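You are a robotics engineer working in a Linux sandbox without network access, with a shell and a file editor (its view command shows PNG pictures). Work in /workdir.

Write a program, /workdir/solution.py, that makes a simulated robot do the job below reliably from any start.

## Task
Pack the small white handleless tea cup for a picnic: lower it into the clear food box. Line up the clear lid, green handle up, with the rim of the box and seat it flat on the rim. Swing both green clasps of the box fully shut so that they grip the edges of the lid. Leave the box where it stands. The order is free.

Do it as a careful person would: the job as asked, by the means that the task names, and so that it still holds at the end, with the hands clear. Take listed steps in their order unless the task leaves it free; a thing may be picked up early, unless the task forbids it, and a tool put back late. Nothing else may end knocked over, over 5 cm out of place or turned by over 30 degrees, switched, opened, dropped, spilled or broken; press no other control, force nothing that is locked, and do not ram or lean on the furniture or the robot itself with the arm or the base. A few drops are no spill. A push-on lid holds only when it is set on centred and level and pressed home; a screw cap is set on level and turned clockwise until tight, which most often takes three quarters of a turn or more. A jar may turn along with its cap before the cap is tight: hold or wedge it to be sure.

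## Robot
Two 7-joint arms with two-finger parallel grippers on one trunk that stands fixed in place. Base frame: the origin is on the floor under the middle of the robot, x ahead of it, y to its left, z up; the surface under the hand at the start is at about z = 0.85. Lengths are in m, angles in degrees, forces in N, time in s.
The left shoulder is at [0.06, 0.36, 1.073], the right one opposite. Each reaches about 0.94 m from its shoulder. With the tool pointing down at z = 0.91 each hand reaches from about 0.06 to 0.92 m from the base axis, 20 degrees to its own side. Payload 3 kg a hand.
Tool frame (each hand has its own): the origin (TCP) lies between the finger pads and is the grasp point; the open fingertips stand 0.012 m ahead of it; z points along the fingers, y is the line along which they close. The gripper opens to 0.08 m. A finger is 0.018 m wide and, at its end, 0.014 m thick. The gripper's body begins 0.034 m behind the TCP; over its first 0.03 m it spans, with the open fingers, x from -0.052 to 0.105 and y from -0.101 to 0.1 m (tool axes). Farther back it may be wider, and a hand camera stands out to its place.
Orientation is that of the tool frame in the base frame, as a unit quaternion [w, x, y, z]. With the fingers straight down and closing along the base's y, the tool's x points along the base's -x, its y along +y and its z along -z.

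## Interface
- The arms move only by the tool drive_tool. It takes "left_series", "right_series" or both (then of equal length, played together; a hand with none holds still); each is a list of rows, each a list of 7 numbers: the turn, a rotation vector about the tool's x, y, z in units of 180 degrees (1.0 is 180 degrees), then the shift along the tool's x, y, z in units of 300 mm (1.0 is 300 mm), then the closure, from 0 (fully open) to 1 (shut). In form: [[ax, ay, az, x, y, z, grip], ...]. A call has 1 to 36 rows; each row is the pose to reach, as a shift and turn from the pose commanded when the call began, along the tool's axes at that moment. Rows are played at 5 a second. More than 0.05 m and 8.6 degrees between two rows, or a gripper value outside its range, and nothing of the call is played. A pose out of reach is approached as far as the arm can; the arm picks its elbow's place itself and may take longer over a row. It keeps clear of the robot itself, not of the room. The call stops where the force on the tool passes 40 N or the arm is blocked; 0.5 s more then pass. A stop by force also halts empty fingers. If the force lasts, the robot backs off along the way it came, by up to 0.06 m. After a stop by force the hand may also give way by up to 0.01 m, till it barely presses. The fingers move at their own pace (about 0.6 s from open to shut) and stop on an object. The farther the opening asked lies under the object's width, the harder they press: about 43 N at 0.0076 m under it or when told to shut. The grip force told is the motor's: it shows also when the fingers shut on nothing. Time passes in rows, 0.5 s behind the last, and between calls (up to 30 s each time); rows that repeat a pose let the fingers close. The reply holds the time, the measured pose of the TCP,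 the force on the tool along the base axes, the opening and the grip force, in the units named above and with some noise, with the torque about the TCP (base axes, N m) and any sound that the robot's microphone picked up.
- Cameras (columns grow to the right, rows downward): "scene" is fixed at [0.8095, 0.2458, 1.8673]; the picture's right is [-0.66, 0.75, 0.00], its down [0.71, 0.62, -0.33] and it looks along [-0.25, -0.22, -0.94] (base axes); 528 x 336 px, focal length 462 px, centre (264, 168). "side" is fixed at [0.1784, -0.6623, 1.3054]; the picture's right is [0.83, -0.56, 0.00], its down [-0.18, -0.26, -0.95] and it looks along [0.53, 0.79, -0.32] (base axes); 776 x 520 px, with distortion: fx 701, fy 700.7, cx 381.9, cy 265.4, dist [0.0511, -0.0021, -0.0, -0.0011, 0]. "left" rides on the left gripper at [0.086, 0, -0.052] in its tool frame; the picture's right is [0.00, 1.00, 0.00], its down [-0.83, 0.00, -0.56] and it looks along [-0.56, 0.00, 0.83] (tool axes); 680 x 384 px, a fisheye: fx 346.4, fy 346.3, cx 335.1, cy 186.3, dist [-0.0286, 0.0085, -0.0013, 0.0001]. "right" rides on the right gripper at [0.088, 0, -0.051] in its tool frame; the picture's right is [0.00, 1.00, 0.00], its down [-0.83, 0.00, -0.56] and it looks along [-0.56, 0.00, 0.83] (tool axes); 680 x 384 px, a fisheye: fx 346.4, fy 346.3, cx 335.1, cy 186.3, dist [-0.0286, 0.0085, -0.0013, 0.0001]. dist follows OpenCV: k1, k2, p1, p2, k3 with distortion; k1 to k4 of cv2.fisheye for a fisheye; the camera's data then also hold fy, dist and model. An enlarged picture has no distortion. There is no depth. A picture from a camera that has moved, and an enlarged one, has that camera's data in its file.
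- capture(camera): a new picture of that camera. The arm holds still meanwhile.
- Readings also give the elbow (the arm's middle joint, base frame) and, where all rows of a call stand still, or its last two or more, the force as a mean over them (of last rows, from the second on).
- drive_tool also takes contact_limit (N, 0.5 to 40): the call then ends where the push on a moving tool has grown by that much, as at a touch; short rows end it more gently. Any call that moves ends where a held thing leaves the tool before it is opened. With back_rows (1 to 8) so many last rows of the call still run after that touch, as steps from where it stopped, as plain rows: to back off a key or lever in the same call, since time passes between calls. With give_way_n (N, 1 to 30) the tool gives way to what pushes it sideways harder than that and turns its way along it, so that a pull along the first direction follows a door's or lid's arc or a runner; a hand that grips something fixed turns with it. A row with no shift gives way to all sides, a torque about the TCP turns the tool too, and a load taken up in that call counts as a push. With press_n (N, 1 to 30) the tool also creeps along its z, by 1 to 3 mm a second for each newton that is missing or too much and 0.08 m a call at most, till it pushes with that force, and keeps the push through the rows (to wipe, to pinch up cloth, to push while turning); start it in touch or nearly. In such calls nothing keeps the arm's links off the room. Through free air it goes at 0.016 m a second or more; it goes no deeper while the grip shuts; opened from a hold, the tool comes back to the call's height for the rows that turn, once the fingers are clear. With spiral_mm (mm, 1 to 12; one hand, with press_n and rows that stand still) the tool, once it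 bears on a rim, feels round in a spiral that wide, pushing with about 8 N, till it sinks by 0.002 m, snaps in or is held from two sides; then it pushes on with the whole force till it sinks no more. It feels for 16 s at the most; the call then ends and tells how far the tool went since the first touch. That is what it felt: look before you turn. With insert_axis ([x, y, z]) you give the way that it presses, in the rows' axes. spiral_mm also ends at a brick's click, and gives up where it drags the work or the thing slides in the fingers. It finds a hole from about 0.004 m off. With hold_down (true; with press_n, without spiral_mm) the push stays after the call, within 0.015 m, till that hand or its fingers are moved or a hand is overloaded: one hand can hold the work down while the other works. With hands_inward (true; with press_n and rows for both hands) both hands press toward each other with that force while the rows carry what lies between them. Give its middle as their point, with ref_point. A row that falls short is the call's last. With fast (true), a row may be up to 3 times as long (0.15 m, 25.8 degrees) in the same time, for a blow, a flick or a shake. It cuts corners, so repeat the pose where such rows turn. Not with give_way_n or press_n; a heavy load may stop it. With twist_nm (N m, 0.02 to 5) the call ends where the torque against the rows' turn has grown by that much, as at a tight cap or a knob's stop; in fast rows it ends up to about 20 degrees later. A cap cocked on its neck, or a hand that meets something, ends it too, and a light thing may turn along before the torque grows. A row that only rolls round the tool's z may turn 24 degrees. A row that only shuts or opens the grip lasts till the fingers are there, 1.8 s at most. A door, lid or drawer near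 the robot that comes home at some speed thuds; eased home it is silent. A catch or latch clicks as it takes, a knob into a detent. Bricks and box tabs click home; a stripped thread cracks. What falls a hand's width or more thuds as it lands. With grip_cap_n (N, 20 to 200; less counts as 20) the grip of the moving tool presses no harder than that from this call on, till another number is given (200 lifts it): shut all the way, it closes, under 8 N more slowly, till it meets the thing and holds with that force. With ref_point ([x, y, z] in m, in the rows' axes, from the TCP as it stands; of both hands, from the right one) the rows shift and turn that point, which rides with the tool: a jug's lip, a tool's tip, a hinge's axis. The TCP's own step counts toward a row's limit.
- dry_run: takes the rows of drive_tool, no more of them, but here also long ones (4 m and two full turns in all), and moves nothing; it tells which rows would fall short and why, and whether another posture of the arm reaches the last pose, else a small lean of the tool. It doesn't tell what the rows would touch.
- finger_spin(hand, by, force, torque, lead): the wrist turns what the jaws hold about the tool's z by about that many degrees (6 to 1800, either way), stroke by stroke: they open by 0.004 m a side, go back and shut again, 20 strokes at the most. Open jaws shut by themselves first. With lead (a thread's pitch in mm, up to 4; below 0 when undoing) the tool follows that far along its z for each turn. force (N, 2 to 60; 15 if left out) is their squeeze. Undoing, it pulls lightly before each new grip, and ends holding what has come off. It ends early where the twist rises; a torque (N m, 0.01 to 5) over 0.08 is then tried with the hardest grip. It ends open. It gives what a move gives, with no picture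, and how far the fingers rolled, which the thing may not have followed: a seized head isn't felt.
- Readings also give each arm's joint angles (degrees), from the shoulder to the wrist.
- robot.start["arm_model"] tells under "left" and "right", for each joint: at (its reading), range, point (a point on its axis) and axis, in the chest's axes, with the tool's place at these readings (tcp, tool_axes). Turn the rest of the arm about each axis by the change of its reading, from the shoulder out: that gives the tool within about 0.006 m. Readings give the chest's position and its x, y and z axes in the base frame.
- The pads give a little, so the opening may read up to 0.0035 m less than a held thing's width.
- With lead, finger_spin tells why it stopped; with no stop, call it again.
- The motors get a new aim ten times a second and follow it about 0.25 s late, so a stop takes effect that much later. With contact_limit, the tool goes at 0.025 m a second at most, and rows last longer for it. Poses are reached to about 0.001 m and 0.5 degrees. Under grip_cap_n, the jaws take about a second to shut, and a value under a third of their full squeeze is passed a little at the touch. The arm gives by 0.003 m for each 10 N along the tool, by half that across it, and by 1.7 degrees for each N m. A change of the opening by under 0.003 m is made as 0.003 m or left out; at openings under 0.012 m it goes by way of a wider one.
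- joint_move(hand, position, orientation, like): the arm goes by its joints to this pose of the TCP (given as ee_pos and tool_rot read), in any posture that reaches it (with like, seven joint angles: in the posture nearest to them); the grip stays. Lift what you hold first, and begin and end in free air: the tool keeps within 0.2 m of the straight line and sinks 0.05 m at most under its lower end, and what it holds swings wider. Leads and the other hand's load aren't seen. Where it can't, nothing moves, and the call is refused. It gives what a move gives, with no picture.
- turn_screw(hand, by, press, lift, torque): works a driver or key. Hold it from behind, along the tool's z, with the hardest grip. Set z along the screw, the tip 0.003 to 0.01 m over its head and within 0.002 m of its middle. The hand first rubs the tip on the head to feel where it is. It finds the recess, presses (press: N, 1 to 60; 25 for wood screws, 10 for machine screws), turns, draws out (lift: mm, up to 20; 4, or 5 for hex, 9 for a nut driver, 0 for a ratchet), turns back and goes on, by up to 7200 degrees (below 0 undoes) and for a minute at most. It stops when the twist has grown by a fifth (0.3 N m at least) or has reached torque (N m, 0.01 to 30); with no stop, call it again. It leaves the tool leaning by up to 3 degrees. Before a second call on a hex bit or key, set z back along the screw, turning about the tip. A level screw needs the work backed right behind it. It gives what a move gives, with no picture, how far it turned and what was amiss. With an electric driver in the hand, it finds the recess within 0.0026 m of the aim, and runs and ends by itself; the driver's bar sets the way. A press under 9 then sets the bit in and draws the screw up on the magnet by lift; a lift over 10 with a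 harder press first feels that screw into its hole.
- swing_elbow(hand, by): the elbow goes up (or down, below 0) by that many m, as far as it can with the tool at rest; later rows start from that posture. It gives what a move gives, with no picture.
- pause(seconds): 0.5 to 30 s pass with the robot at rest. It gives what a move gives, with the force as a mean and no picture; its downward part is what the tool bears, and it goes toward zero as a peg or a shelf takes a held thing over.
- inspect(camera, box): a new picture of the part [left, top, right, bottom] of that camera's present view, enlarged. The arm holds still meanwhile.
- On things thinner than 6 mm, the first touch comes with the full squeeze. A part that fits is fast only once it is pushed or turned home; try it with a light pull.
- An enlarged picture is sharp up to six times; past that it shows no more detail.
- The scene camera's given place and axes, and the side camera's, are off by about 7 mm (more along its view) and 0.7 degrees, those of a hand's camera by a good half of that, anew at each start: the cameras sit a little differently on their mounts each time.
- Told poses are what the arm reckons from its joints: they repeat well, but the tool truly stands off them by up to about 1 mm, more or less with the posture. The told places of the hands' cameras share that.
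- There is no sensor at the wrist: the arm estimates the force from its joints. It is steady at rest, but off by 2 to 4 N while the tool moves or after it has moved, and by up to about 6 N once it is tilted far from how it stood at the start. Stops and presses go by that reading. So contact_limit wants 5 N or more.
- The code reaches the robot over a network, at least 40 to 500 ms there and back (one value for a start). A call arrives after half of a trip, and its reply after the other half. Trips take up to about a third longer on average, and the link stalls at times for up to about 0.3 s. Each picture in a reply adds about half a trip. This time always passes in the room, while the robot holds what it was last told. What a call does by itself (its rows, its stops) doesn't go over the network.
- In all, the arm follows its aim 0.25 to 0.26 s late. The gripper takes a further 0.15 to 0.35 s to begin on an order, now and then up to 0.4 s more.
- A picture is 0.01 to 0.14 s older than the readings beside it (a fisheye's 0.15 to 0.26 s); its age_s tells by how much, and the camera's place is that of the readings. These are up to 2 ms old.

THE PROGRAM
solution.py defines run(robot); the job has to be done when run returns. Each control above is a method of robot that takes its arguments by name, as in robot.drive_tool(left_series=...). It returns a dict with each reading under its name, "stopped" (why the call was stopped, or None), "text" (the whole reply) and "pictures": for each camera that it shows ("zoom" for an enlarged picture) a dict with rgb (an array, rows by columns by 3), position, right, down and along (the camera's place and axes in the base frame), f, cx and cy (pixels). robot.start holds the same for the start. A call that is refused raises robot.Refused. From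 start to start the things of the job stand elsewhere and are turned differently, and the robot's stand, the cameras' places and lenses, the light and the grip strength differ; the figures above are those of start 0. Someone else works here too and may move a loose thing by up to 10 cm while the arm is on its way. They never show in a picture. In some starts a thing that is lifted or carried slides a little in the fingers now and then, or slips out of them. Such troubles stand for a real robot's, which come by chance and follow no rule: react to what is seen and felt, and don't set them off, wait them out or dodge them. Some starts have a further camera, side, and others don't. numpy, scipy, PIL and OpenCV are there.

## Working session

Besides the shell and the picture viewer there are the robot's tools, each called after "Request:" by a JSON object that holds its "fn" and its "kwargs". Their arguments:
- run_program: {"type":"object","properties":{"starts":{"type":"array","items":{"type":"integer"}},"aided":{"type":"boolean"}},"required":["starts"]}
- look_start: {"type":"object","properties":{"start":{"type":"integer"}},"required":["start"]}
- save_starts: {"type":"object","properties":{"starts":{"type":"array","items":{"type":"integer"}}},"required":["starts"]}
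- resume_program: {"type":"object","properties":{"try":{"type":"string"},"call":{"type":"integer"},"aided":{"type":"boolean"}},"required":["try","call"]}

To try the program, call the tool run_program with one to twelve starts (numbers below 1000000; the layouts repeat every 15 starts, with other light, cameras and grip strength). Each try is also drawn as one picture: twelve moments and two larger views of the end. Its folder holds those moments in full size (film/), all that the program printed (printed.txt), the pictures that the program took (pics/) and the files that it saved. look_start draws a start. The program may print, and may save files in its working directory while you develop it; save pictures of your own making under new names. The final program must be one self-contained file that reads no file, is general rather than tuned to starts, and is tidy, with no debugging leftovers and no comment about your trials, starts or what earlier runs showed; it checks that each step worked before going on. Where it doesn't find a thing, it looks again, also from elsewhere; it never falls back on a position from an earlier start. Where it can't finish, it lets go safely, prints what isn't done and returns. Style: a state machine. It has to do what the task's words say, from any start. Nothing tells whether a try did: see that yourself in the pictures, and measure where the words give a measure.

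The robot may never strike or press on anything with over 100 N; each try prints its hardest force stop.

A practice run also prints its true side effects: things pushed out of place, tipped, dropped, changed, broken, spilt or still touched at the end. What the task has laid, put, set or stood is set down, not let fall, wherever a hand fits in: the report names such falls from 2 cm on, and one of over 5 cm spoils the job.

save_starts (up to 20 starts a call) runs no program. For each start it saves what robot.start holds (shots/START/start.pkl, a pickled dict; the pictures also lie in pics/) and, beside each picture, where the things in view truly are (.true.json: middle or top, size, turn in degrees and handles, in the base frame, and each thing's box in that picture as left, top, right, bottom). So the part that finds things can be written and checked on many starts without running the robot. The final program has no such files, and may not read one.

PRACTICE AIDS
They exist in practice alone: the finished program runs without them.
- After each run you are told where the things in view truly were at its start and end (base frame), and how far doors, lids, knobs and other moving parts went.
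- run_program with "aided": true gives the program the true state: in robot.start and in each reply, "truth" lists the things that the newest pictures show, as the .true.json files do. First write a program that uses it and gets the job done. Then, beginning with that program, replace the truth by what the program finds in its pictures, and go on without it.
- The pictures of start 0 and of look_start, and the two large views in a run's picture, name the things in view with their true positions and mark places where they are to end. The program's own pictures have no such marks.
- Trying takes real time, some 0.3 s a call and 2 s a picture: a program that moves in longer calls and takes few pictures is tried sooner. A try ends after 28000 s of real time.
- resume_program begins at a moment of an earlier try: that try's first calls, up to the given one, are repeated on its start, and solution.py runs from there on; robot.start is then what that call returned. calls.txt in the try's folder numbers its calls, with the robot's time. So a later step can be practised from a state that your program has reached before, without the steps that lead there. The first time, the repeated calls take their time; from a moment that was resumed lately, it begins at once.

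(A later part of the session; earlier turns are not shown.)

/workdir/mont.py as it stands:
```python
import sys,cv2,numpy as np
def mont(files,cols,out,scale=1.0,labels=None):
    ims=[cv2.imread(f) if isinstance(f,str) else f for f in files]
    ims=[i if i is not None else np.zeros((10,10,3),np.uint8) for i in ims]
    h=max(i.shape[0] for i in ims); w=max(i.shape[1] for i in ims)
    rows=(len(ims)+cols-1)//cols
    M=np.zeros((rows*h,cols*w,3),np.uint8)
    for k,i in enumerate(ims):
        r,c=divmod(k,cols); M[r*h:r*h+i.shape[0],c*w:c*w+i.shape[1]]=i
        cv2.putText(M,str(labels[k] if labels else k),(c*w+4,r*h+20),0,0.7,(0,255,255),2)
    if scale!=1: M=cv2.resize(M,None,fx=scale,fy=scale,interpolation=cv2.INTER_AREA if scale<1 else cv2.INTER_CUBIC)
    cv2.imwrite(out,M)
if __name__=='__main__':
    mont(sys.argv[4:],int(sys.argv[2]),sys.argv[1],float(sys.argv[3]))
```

View /tmp/m.png

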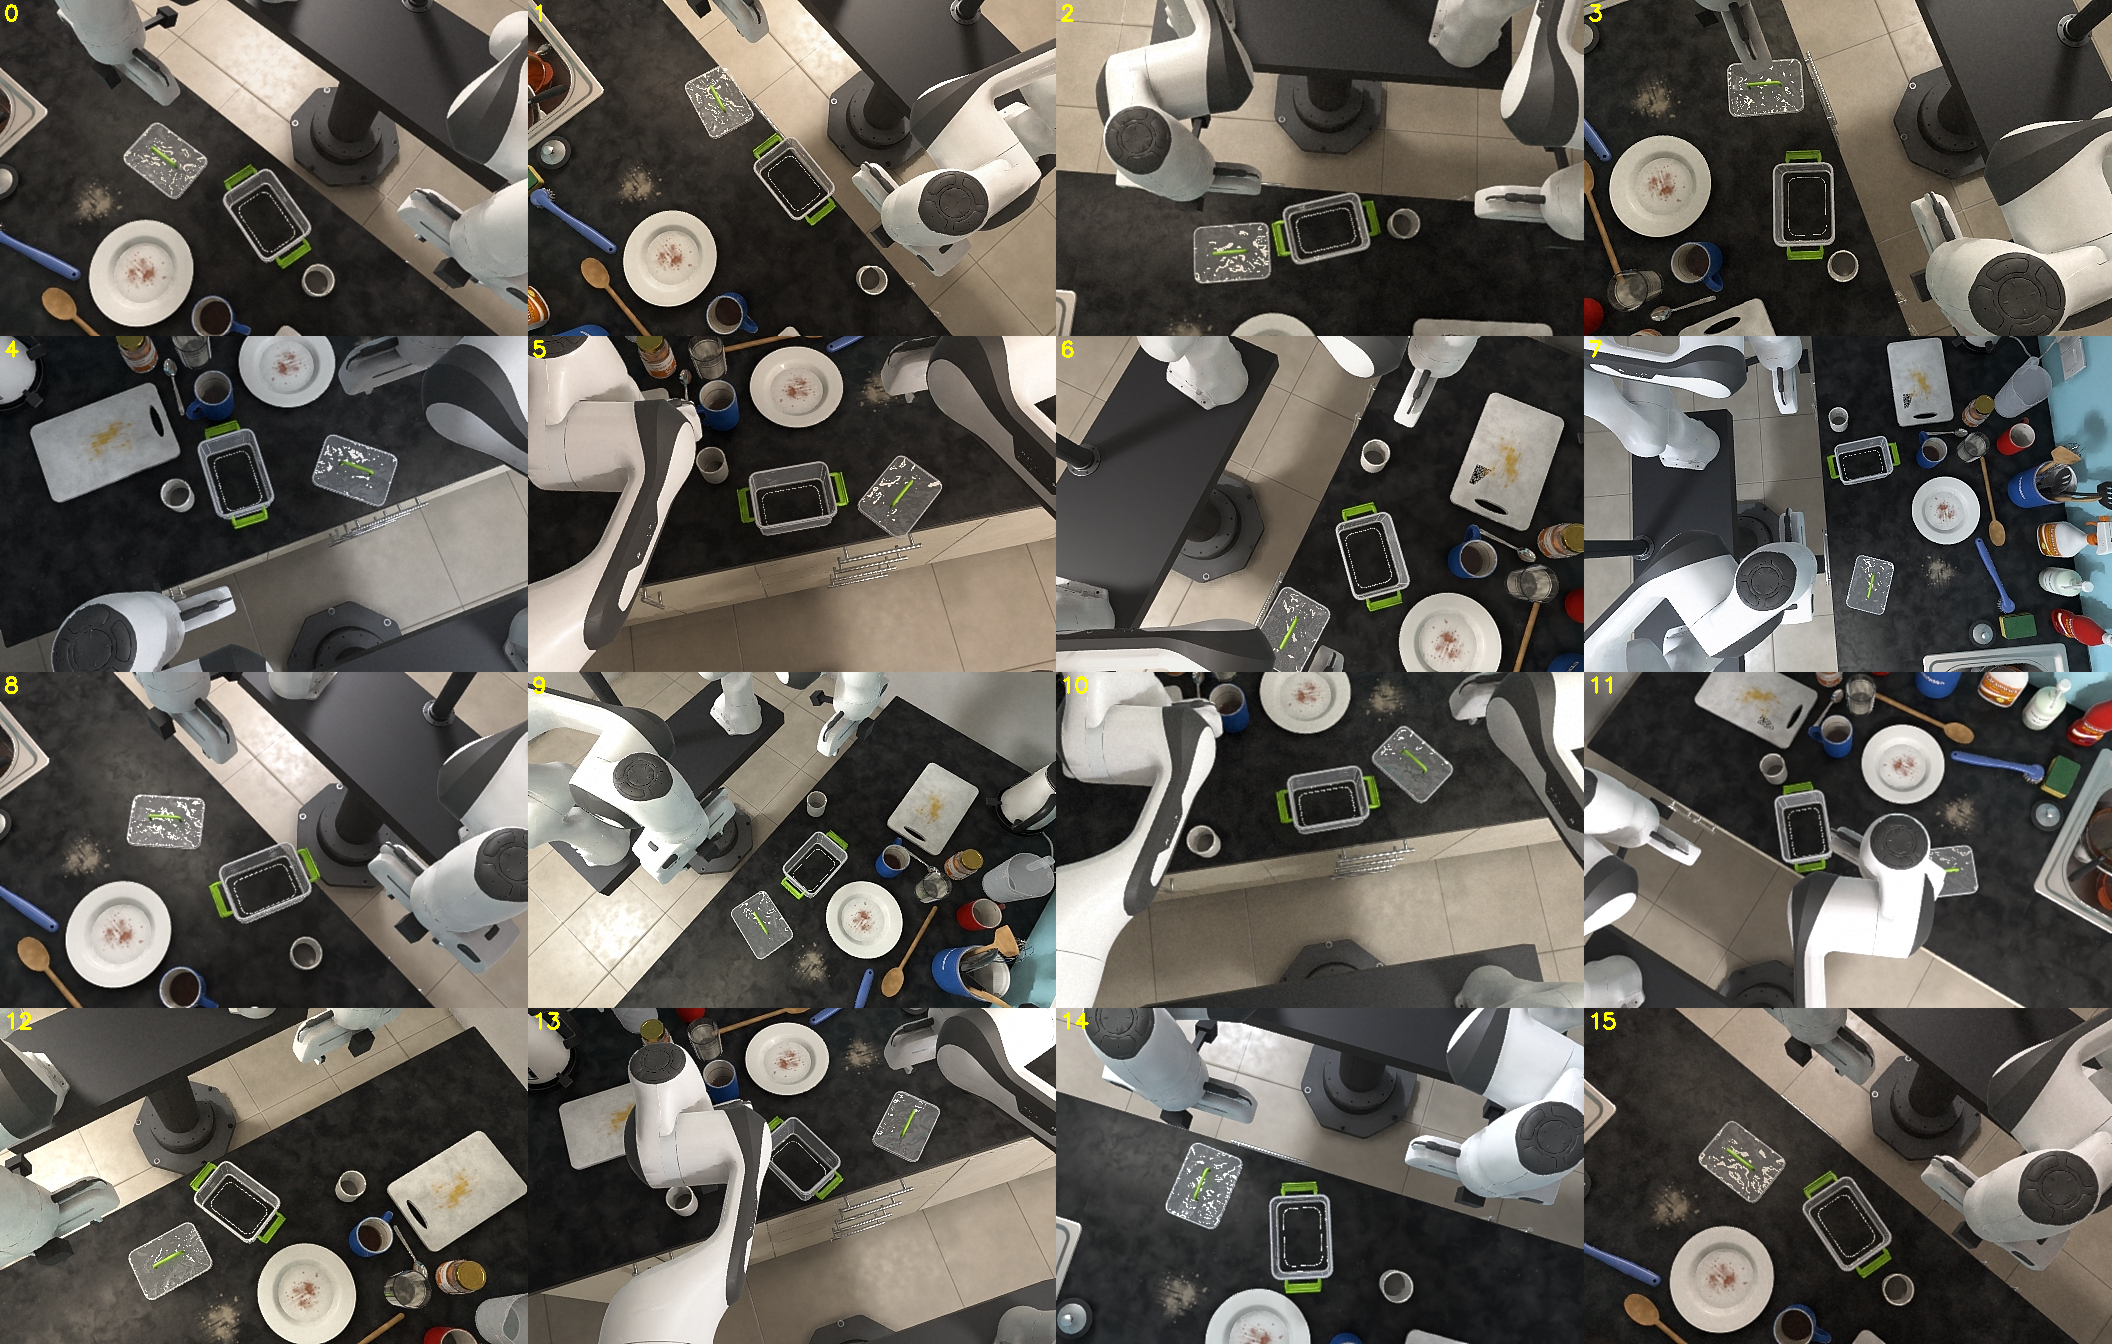

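```bash
cd /workdir; python3 mont.py /tmp/m.png 3 1 $(for i in 1 2 4 7 9 11; do echo shots/$i/pics/000_right.png  shots/$i/pics/000_left.png; done); python3 mont.py /tmp/m2.png 3 0.85 $(for i in 1 2 3 4 5 6 7 8 9; do echo shots/$i/pics/000_side.png; done)
```

```text
(no output)
```

View /tmp/m.png

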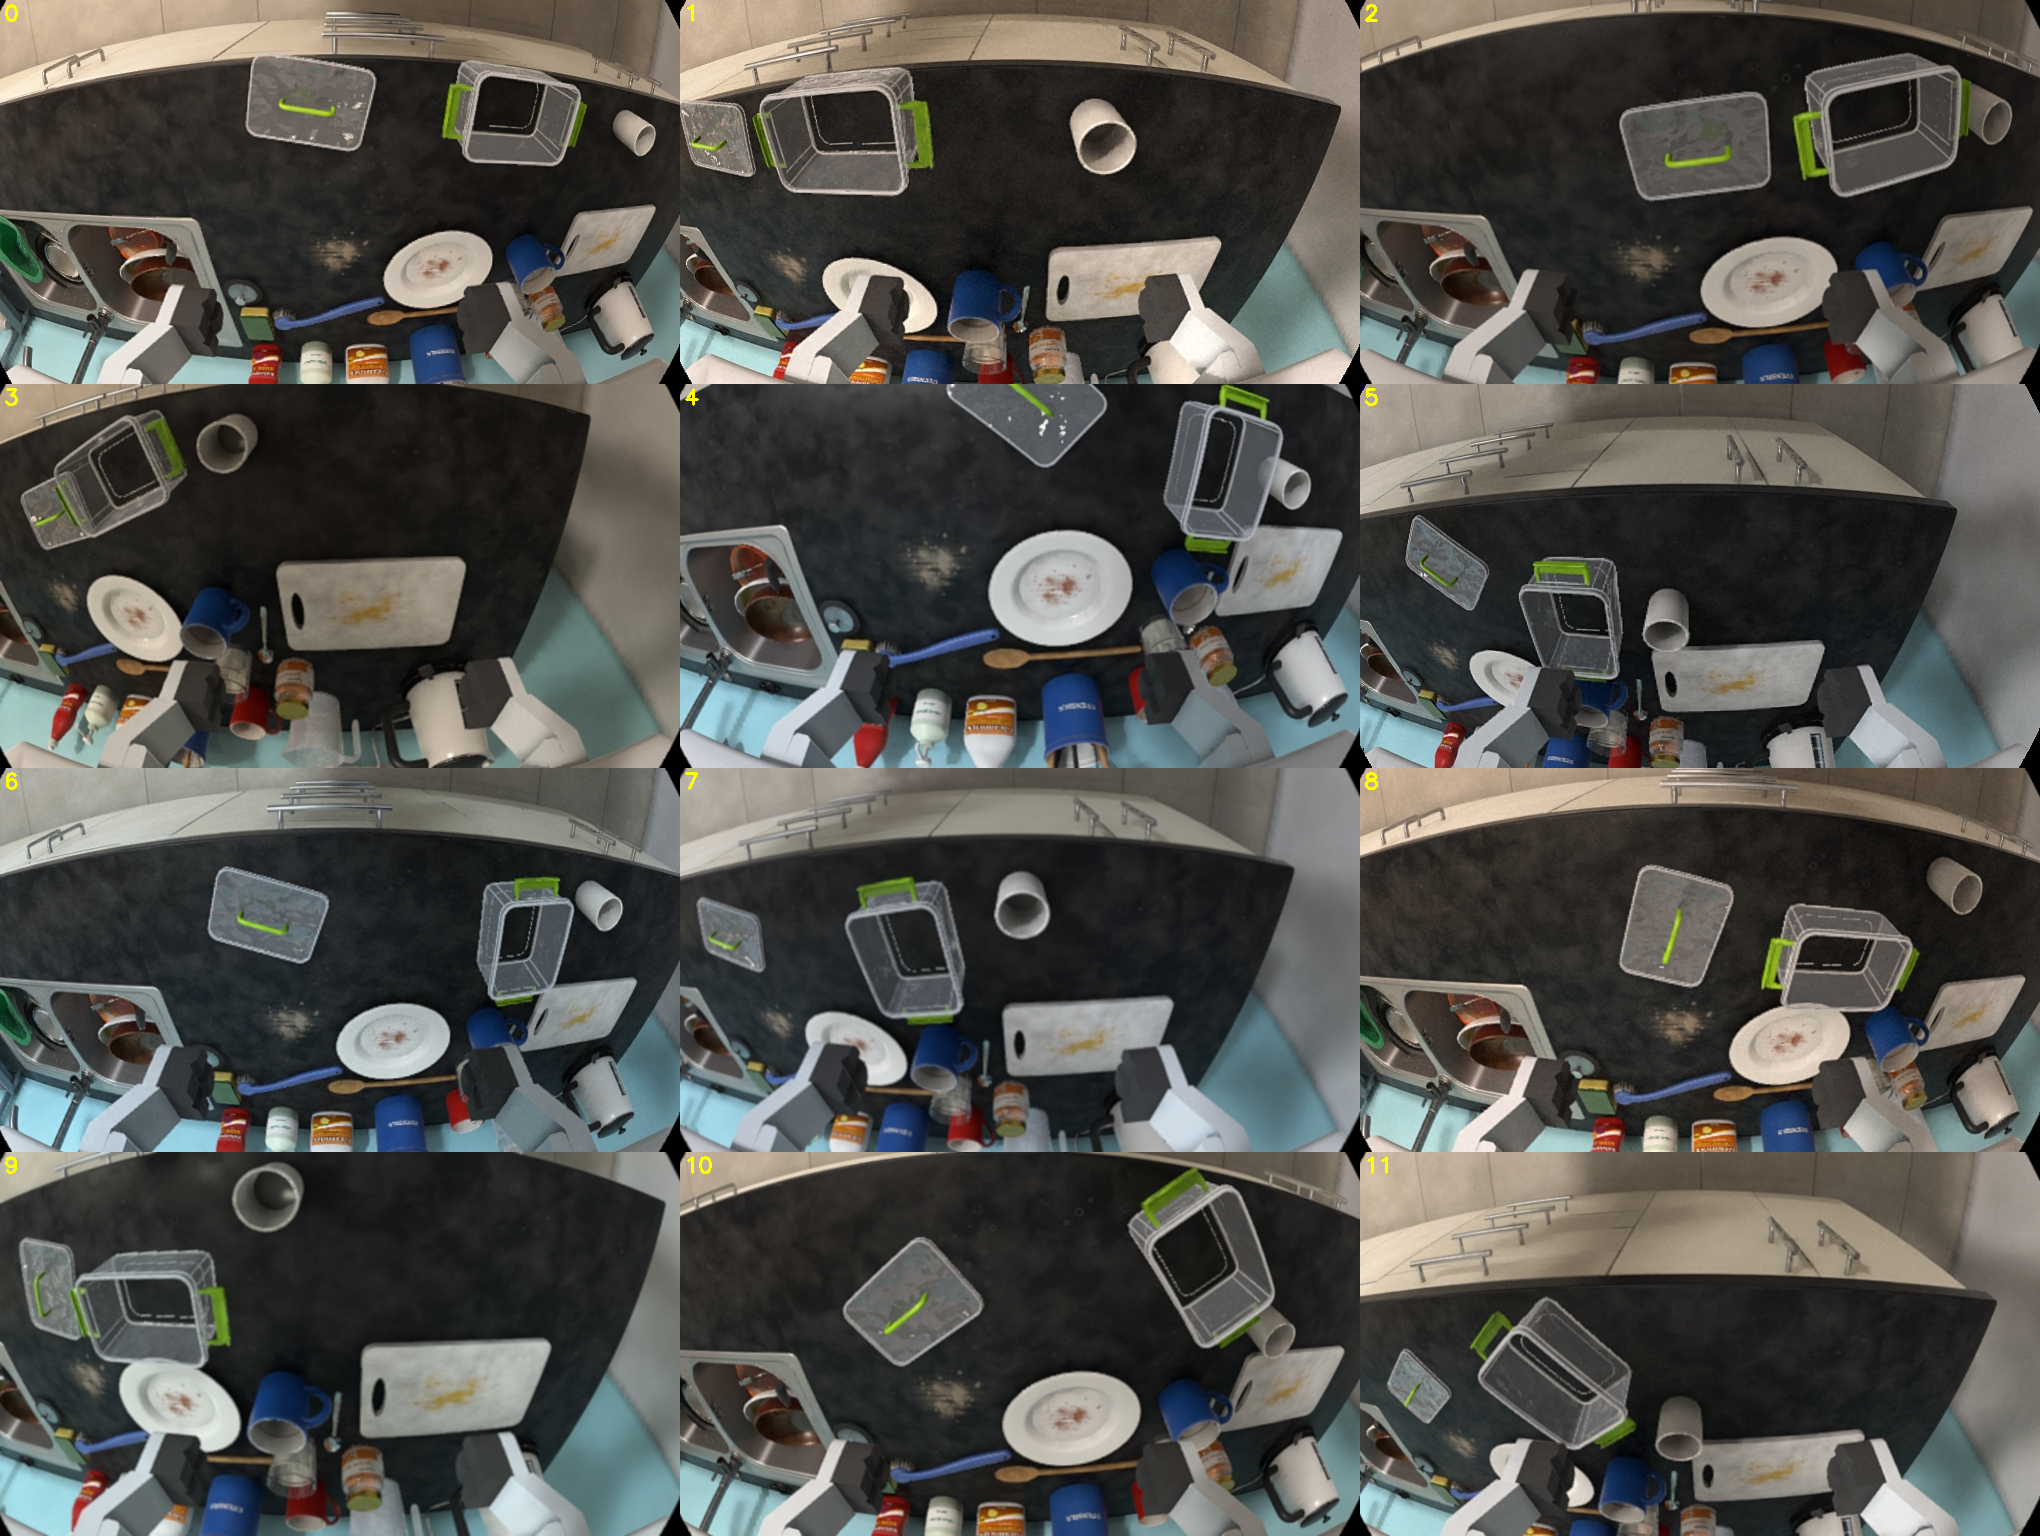

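View /tmp/m2.png

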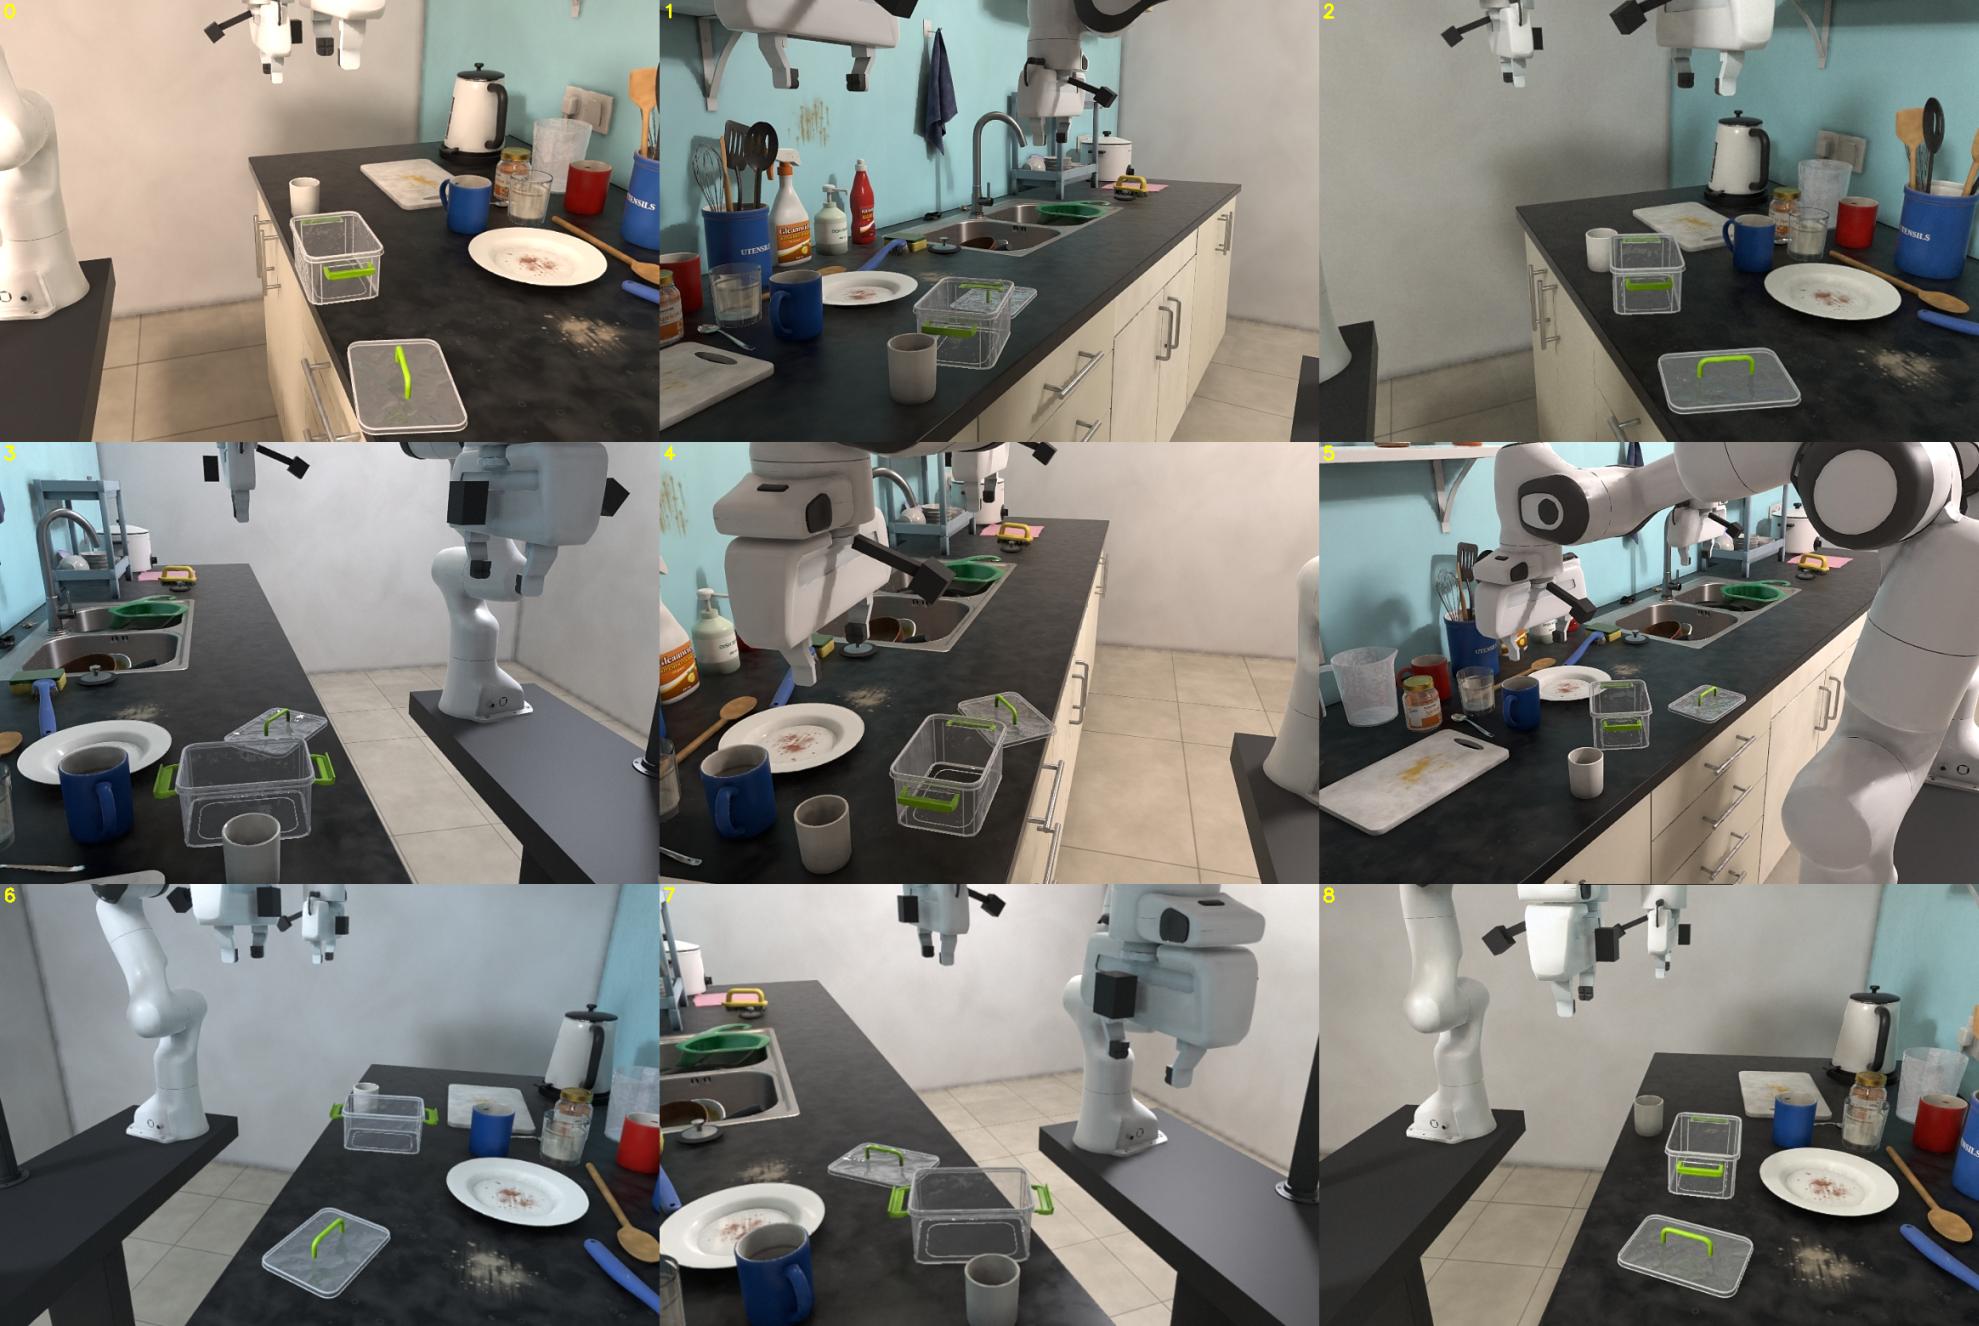

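```bash
cd /workdir; mkdir -p dev; cat > dev/base.py <<'E'
import numpy as np, cv2, pickle
from scipy.spatial.transform import Rotation as Rot

def quat_to_mat(q):
    return Rot.from_quat([q[1], q[2], q[3], q[0]]).as_matrix()
def mat_to_quat(R):
    x,y,z,w=Rot.from_matrix(R).as_quat(); return [w,x,y,z]
def Rz(a): return Rot.from_euler('z',a,degrees=True).as_matrix()
def Ry(a): return Rot.from_euler('y',a,degrees=True).as_matrix()
def Rx(a): return Rot.from_euler('x',a,degrees=True).as_matrix()
DOWN=np.diag([-1.,1,-1])
def down(yaw=0,pitch=0,roll=0): return Rz(yaw)@DOWN@Ry(pitch)@Rx(roll)

class Bot:
    def __init__(s,robot):
        s.r=robot; s.last=robot.start; s.n=0
        s.p={h:np.array(s.last[h+'_ee_pos']) for h in('left','right')}
        s.R={h:quat_to_mat(s.last[h+'_tool_rot']) for h in('left','right')}
        s.g={h:max(0,min(1,1-s.last[h+'_gripper_width']/0.08)) for h in('left','right')}
    def sync(s,h):
        s.p[h]=np.array(s.last[h+'_ee_pos']); s.R[h]=quat_to_mat(s.last[h+'_tool_rot'])
    def row(s,h,p,R,g):
        return [float(v) for v in np.r_[Rot.from_matrix(s.R[h].T@R).as_rotvec()/np.pi, s.R[h].T@(p-s.p[h])/0.3, g]]
    def play(s,paths,**kw):
        n=max(len(v) for v in paths.values())
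        paths={h:v+[v[-1]]*(n-len(v)) for h,v in paths.items()}
        for i in range(0,n,36):
            a={h+'_series':[s.row(h,*x) for x in v[i:i+36]] for h,v in paths.items()}
            s.last=s.r.drive_tool(**a,**kw)
            for h,v in paths.items():
                s.p[h],s.R[h],s.g[h]=v[i:i+36][-1]
            if s.last['stopped']:
                print('STOP',s.last['stopped'])
                for h in paths: s.sync(h)
                break
        return s.last
    def line(s,h,way,step=0.04,turn=8):
        out=[];p0,R0,g0=s.p[h],s.R[h],s.g[h]
        for w in way:
            p,R,g=(list(w)+[None,None])[:3]
            p=p0 if p is None else np.array(p,float); R=R0 if R is None else R; g=g0 if g is None else g
            rv=Rot.from_matrix(R0.T@R).as_rotvec()
            n=int(max(1,np.ceil(np.linalg.norm(p-p0)/step),np.ceil(np.degrees(np.linalg.norm(rv))/turn)))
            for k in range(1,n+1):
                out.append((p0+(p-p0)*k/n,R0@Rot.from_rotvec(rv*k/n).as_matrix(),g))
            p0,R0,g0=p,R,g
        return out
    def go(s,h,p=None,R=None,g=None,step=0.04,turn=8,**kw):
        return s.play({h:s.line(h,[(p,R,g)],step,turn)},**kw)
    def show(s,tag,h):
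        l=s.last
        print(tag,h,'t',l['clock'],'p',l[h+'_ee_pos'],'cmd',np.round(s.p[h],4),'F',l[h+'_ft_force'],'T',l[h+'_ft_torque'],'w',l[h+'_gripper_width'],l[h+'_grip_force'],'q',l[h+'_joint angles'],l['stopped'])
def things(rep,name):
    T=rep.get('truth')
    return [t for t in T if t['name']==name]
E
cat > dev/e1.py <<'E'
def run(robot):
    b=Bot(robot)
    print(robot.start['truth'])
    r=robot.inspect(camera='side',box=[160,320,420,500]); print(r['text']); print(r.keys(), {k:v for k,v in r['pictures']['zoom'].items() if k!='rgb'})
    r=robot.inspect(camera='side',box=[170,360,270,440])
    r=robot.inspect(camera='side',box=[320,345,420,425])
    box=np.array([0.632,0.18,0.916])
    b.go('right',[0.55,-0.3,1.2]); print(b.last['text']); print(b.last['pictures'].keys()); b.show('a','right')
    # look at near clasp from the side
    def look(h,target,yaw,pitch,d):
        R=down(yaw,pitch)
        al=R@np.array([-0.56,0,0.83])
        cam=np.array(target)-al*d
        p=cam-R@np.array([0.086,0,-0.052])
        b.go(h,p,R); b.show('look',h)
        robot.capture(camera=h)
        robot.inspect(camera=h,box=[255,126,415,246])
    look('left',[0.535,0.185,0.916],0,0,0.2)
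    look('left',[0.535,0.185,0.916],0,-30,0.17)
    look('left',[0.535,0.185,0.916],-45,-30,0.2)
    look('left',[0.535,0.185,0.916],-90,-35,0.22)
    b.go('left',[0.5,0.35,1.2],down())
    look('right',[0.563,-0.075,0.86],0,0,0.2)
    look('right',[0.563,-0.075,0.86],50,-35,0.22)
    robot.inspect(camera='right',box=[170,100,350,240])
E
cat dev/base.py dev/e1.py > solution.py
```

```text
(no output)
```

Request:
{"fn": "run_program", "kwargs": {"starts": [4], "aided": true}}

```text
start 4: the program ran to its end; ended at 19 s after 24 calls; force stops 0; side effects: none; picture: runs/002_start4/film.png
truly, at the start (base frame, m): small tea cup middle [0.635, 0.311, 0.885], turned 112.0 degrees; clear food box middle [0.632, 0.18, 0.891], turned 87.0 degrees; clear box lid middle [0.563, -0.075, 0.869], turned 140.0 degrees; clear box top [0.632, 0.18, 0.933], turned 87.0 degrees; green box clasp middle [0.529, 0.185, 0.913], turned to 100.0 degrees (shut 0.0, open 150.0); green box clasp middle [0.735, 0.175, 0.913], turned to 100.0 degrees (shut 0.0, open 150.0); lunch plate middle [0.85, -0.02, 0.862], turned -90.0 degrees
truly, at the end (base frame, m): small tea cup middle [0.635, 0.311, 0.885], turned 112.0 degrees; clear food box middle [0.632, 0.18, 0.891], turned 87.0 degrees; clear box lid middle [0.563, -0.075, 0.869], turned 140.0 degrees; clear box top [0.632, 0.18, 0.933], turned 87.0 degrees; green box clasp middle [0.529, 0.185, 0.913], turned to 100.0 degrees (shut 0.0, open 150.0); green box clasp middle [0.735, 0.175, 0.913], turned to 100.0 degrees (shut 0.0, open 150.0); top drawer unit drawer middle [0.773, -0.14, 0.726], slid to 0.0 (shut 0.0, open 0.663); lunch plate middle [0.85, -0.02, 0.862], turned -90.0 degrees
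truly, parts that move: green box clasp turns from 0 (shut) to 150 (open) degrees: 100 at the start, 100 to 100 on the way, 100 at the end; green box clasp turns from 0 (shut) to 150 (open) degrees: 100 at the start, 100 to 100 on the way, 100 at the end; top drawer unit drawer slides from 0 (shut) to 663 (open) mm: 0 at the start, 0 to 0 on the way, 0 at the end
, 'size': [0.22, 0.217, 0.025], 'yaw': -90.0, 'tilt': 0, 'foot_top_z': [0.85, 0.875]}]
2.90 times; it has an f, cx and cy of its own
dict_keys(['stopped', 'text', '2.90 times; it has an f, cx and cy of its own', 'truth', 'pictures']) {'position': array([0.6591, 0.8409, 1.2735]), 'right': array([-0.9798,  0.2002,  0.    ]), 'down': array([ 0.0627,  0.3067, -0.9497]), 'along': array([-0.1901, -0.9305, -0.313 ]), 'f': 1914.7, 'cx': 652.4, 'cy': -157.7, 'age_s': 0.066}
clock: 2.2
left_ee_pos: [0.393, 0.3501, 1.1926]
left_tool_rot: [-0.001, 0.0, 1.0, -0.002]
left_ft_force: [0.3, 0.5, -0.7]
left_ft_torque: [-0.12, 0.08, -0.02]
left_gripper_width: 0.08
left_grip_force: 0.0
left_joint angles: [3.5, -41.2, -1.4, 138.2, -0.8, 83.0, 2.6]
left_elbow: [-0.0849, 0.3709, 1.3649]
right_ee_pos: [0.5495, -0.3003, 1.1999]
right_tool_rot: [0.001, 0.0, 1.0, 0.002]
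right_ft_force: [-1.1, -0.1, 0.9]
right_ft_torque: [-0.04, -0.51, -0.29]
right_gripper_width: 0.08
right_grip_force: 0.1
right_joint angles: [12.1, -12.6, -4.7, 113.6, -0.8, 78.9, 7.7]
right_elbow: [0.0728, -0.3639, 1.399]
right joints allow a turn about the tool's z of: [110.0, -220.0]
chest position: [0.0001, 0.0002, 1.0729]
chest axes: [[1.0, 0.0, -0.0001], [0.0, 1.0, -0.0001], [0.0001, 0.0001, 1.0]]
dict_keys([])
a right t 2.2 p [0.5495, -0.3003, 1.1999] cmd [ 0.55 -0.3   1.2 ] F [-1.1, -0.1, 0.9] T [-0.04, -0.51, -0.29] w 0.08 0.1 q [12.1, -12.6, -4.7, 113.6, -0.8, 78.9, 7.7] None
look left t 4.2 p [0.5089, 0.1848, 1.0302] cmd [0.509 0.185 1.03 ] F [0.9, 1.8, 0.6] T [-0.27, 0.25, 0.04] w 0.08 0.0 q [8.9, -8.4, 12.2, 134.4, 2.1, 54.1, 19.7] None
look left t 5.9 p [0.4828, 0.185, 0.989] cmd [0.4825 0.185  0.9886] F [-0.3, 1.5, 0.5] T [0.09, 0.05, 0.16] w 0.08 0.1 q [-5.0, -17.2, 27.1, 159.3, -24.3, 8.7, 46.2] None
look left t 7.9 p [0.4786, 0.2404, 1.0022] cmd [0.4788 0.2412 1.0017] F [0.2, 1.5, 0.6] T [-0.15, -0.03, -0.01] w 0.08 0.0 q [51.6, -27.4, -42.5, 162.5, -3.6, 13.4, -33.4] None
look left t 10.1 p [0.5349, 0.2907, 1.0017] cmd [0.535  0.2904 1.0016] F [0.7, 0.5, -0.4] T [-0.02, 0.15, -0.02] w 0.08 0.2 q [82.9, -38.6, -82.4, 139.4, -4.4, 45.2, -84.9] None
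look right t 15.6 p [0.5367, -0.0749, 0.975] cmd [ 0.537 -0.075  0.974] F [-0.9, 0.1, 0.8] T [-0.07, -0.25, -0.14] w 0.08 0.2 q [22.4, 8.1, 8.7, 123.4, -1.8, 48.6, 32.2] None
look right t 18.1 p [0.4947, -0.1563, 0.9462] cmd [ 0.4953 -0.1557  0.9456] F [-0.3, 2.1, -1.6] T [-0.25, -0.24, -0.42] w 0.08 0.2 q [28.1, -3.6, 2.7, 148.9, 84.2, 10.9, -100.2] None
```

```bash
cd /workdir; ls runs/002_start4 runs/002_start4/pics; cat runs/002_start4/calls.txt | cut -c1-200; python3 mont.py /tmp/m.png 2 1 runs/002_start4/pics/*zoom*.png
```

```text
runs/002_start4:
calls.txt
film
film.png
pics
printed.txt
solution.py

runs/002_start4/pics:
000_left.json
000_left.png
000_right.json
000_right.png
000_scene.json
000_scene.png
000_side.json
000_side.png
001_zoom.json
001_zoom.png
002_zoom.json
002_zoom.png
003_zoom.json
003_zoom.png
006_left.json
006_left.png
007_zoom.json
007_zoom.png
010_left.json
010_left.png
011_zoom.json
011_zoom.png
013_left.json
013_left.png
014_zoom.json
014_zoom.png
016_left.json
016_left.png
017_zoom.json
017_zoom.png
021_right.json
021_right.png
022_zoom.json
022_zoom.png
024_right.json
024_right.png
025_zoom.json
025_zoom.png
026_zoom.json
026_zoom.png
1 0.1 s inspect
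2 0.2 s inspect
3 0.4 s inspect
4 2.2 s drive_tool
5 4.2 s drive_tool
6 4.3 s capture
7 4.4 s inspect
8 5.9 s drive_tool
9 6.0 s capture
10 6.1 s inspect
11 7.9 s drive_tool
12 8.0 s capture
13 8.1 s inspect
14 10.1 s drive_tool
15 10.2 s capture
16 10.3 s inspect
17 13.4 s drive_tool
18 15.6 s drive_tool
19 15.6 s capture
20 15.8 s inspect
21 18.1 s drive_tool
22 18.2 s capture
23 18.3 s inspect
24 18.4 s inspect
```

View /tmp/m.png

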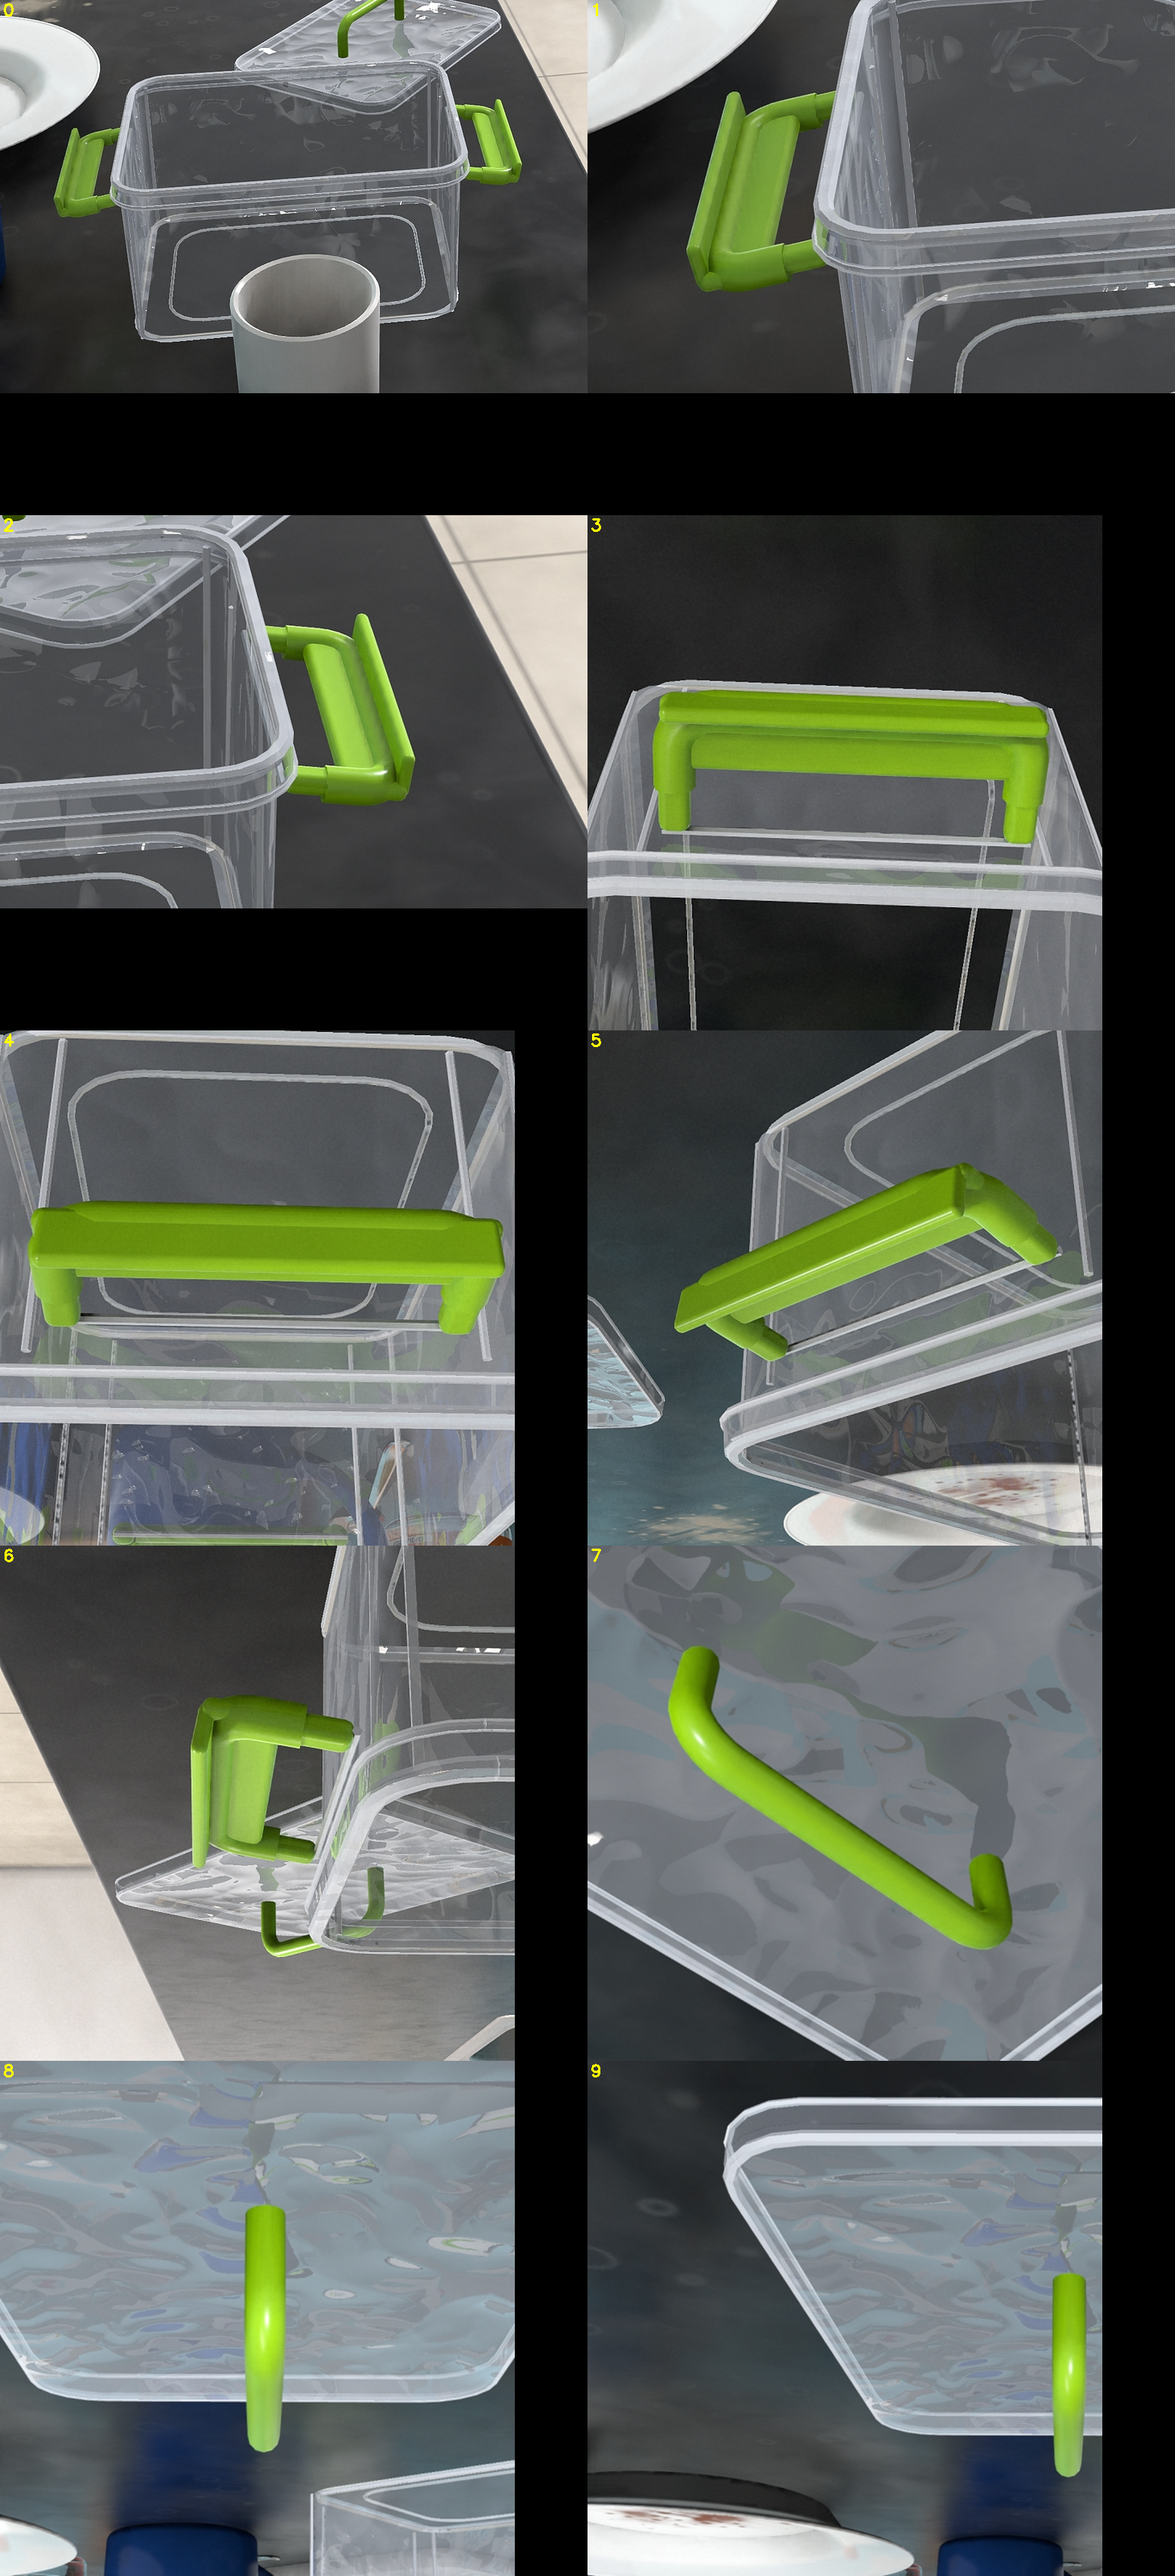

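```bash
cd /workdir; cat > dev/e2.py <<'E'
def wrap(a,m=180): return (a+m/2)%m-m/2
def run(robot):
    b=Bot(robot)
    S=robot.start
    cup=np.array(things(S,'small tea cup')[0]['centre']); bx=things(S,'clear food box')[0]; ld=things(S,'clear box lid')[0]
    B=np.array(bx['centre']); L=np.array(ld['centre'])
    h='left'
    b.go(h,[cup[0],cup[1],1.0],down(0)); print(b.last['text'])
    robot.capture(camera=h)
    b.go(h,[cup[0],cup[1],0.910],step=0.02); b.show('atcup',h)
    robot.capture(camera=h)
    b.go(h,g=1,grip_cap_n=25); b.show('grip',h)
    robot.capture(camera=h)
    b.go(h,[cup[0],cup[1],1.02],step=0.02); b.show('lift',h)
    robot.capture(camera=h)
    b.go(h,[B[0],B[1],1.02],down(wrap(bx['yaw'])),step=0.03); b.show('over',h)
    robot.capture(camera=h)
    b.go(h,[B[0],B[1],0.925],step=0.02); b.show('low',h)
    b.go(h,[B[0],B[1],0.905],step=0.002,contact_limit=5); b.show('touch',h)
    r=robot.capture(camera=h); print(things(r,'small tea cup'))
    b.go(h,g=0); b.show('open',h)
    b.go(h,[B[0],B[1],1.05],step=0.03)
    r=robot.capture(camera=h); print(things(r,'small tea cup'),things(r,'clear food box'))
    b.go(h,[0.5,0.4,1.15],down(0))
    h='right'
    ly=wrap(ld['yaw']+90-60)+60; by=wrap(bx['yaw']+90-60)+60
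    b.go(h,[L[0],L[1],0.96],down(ly),g=0.5); b.show('overlid',h)
    robot.capture(camera=h)
    b.go(h,[L[0],L[1],0.884],step=0.02); b.show('atlid',h)
    robot.capture(camera=h)
    b.go(h,g=1); b.show('grip',h)
    robot.capture(camera=h)
    b.go(h,[L[0],L[1],1.0],step=0.02); b.show('lift',h)
    r=robot.capture(camera=h); print(things(r,'clear box lid'))
    b.go(h,[B[0],B[1],1.0],down(by),step=0.03); b.show('over',h)
    r=robot.capture(camera=h); print(things(r,'clear box lid'))
    b.go(h,[B[0],B[1],0.975],step=0.01); b.show('low',h)
    r=robot.capture(camera=h); print(things(r,'clear box lid'))
    b.go(h,[B[0],B[1],0.95],step=0.001,contact_limit=6); b.show('touch',h)
    r=robot.capture(camera=h); print(things(r,'clear box lid')); print(b.last['text'])
    b.go(h,g=0.5)
    b.go(h,[B[0],B[1],1.06],step=0.03)
    r=robot.capture(camera=h); print(things(r,'clear box lid'),things(r,'clear food box'))
    robot.inspect(camera='side',box=[330,240,460,370])
E
cat dev/base.py dev/e2.py > solution.py
```

```text
(no output)
```

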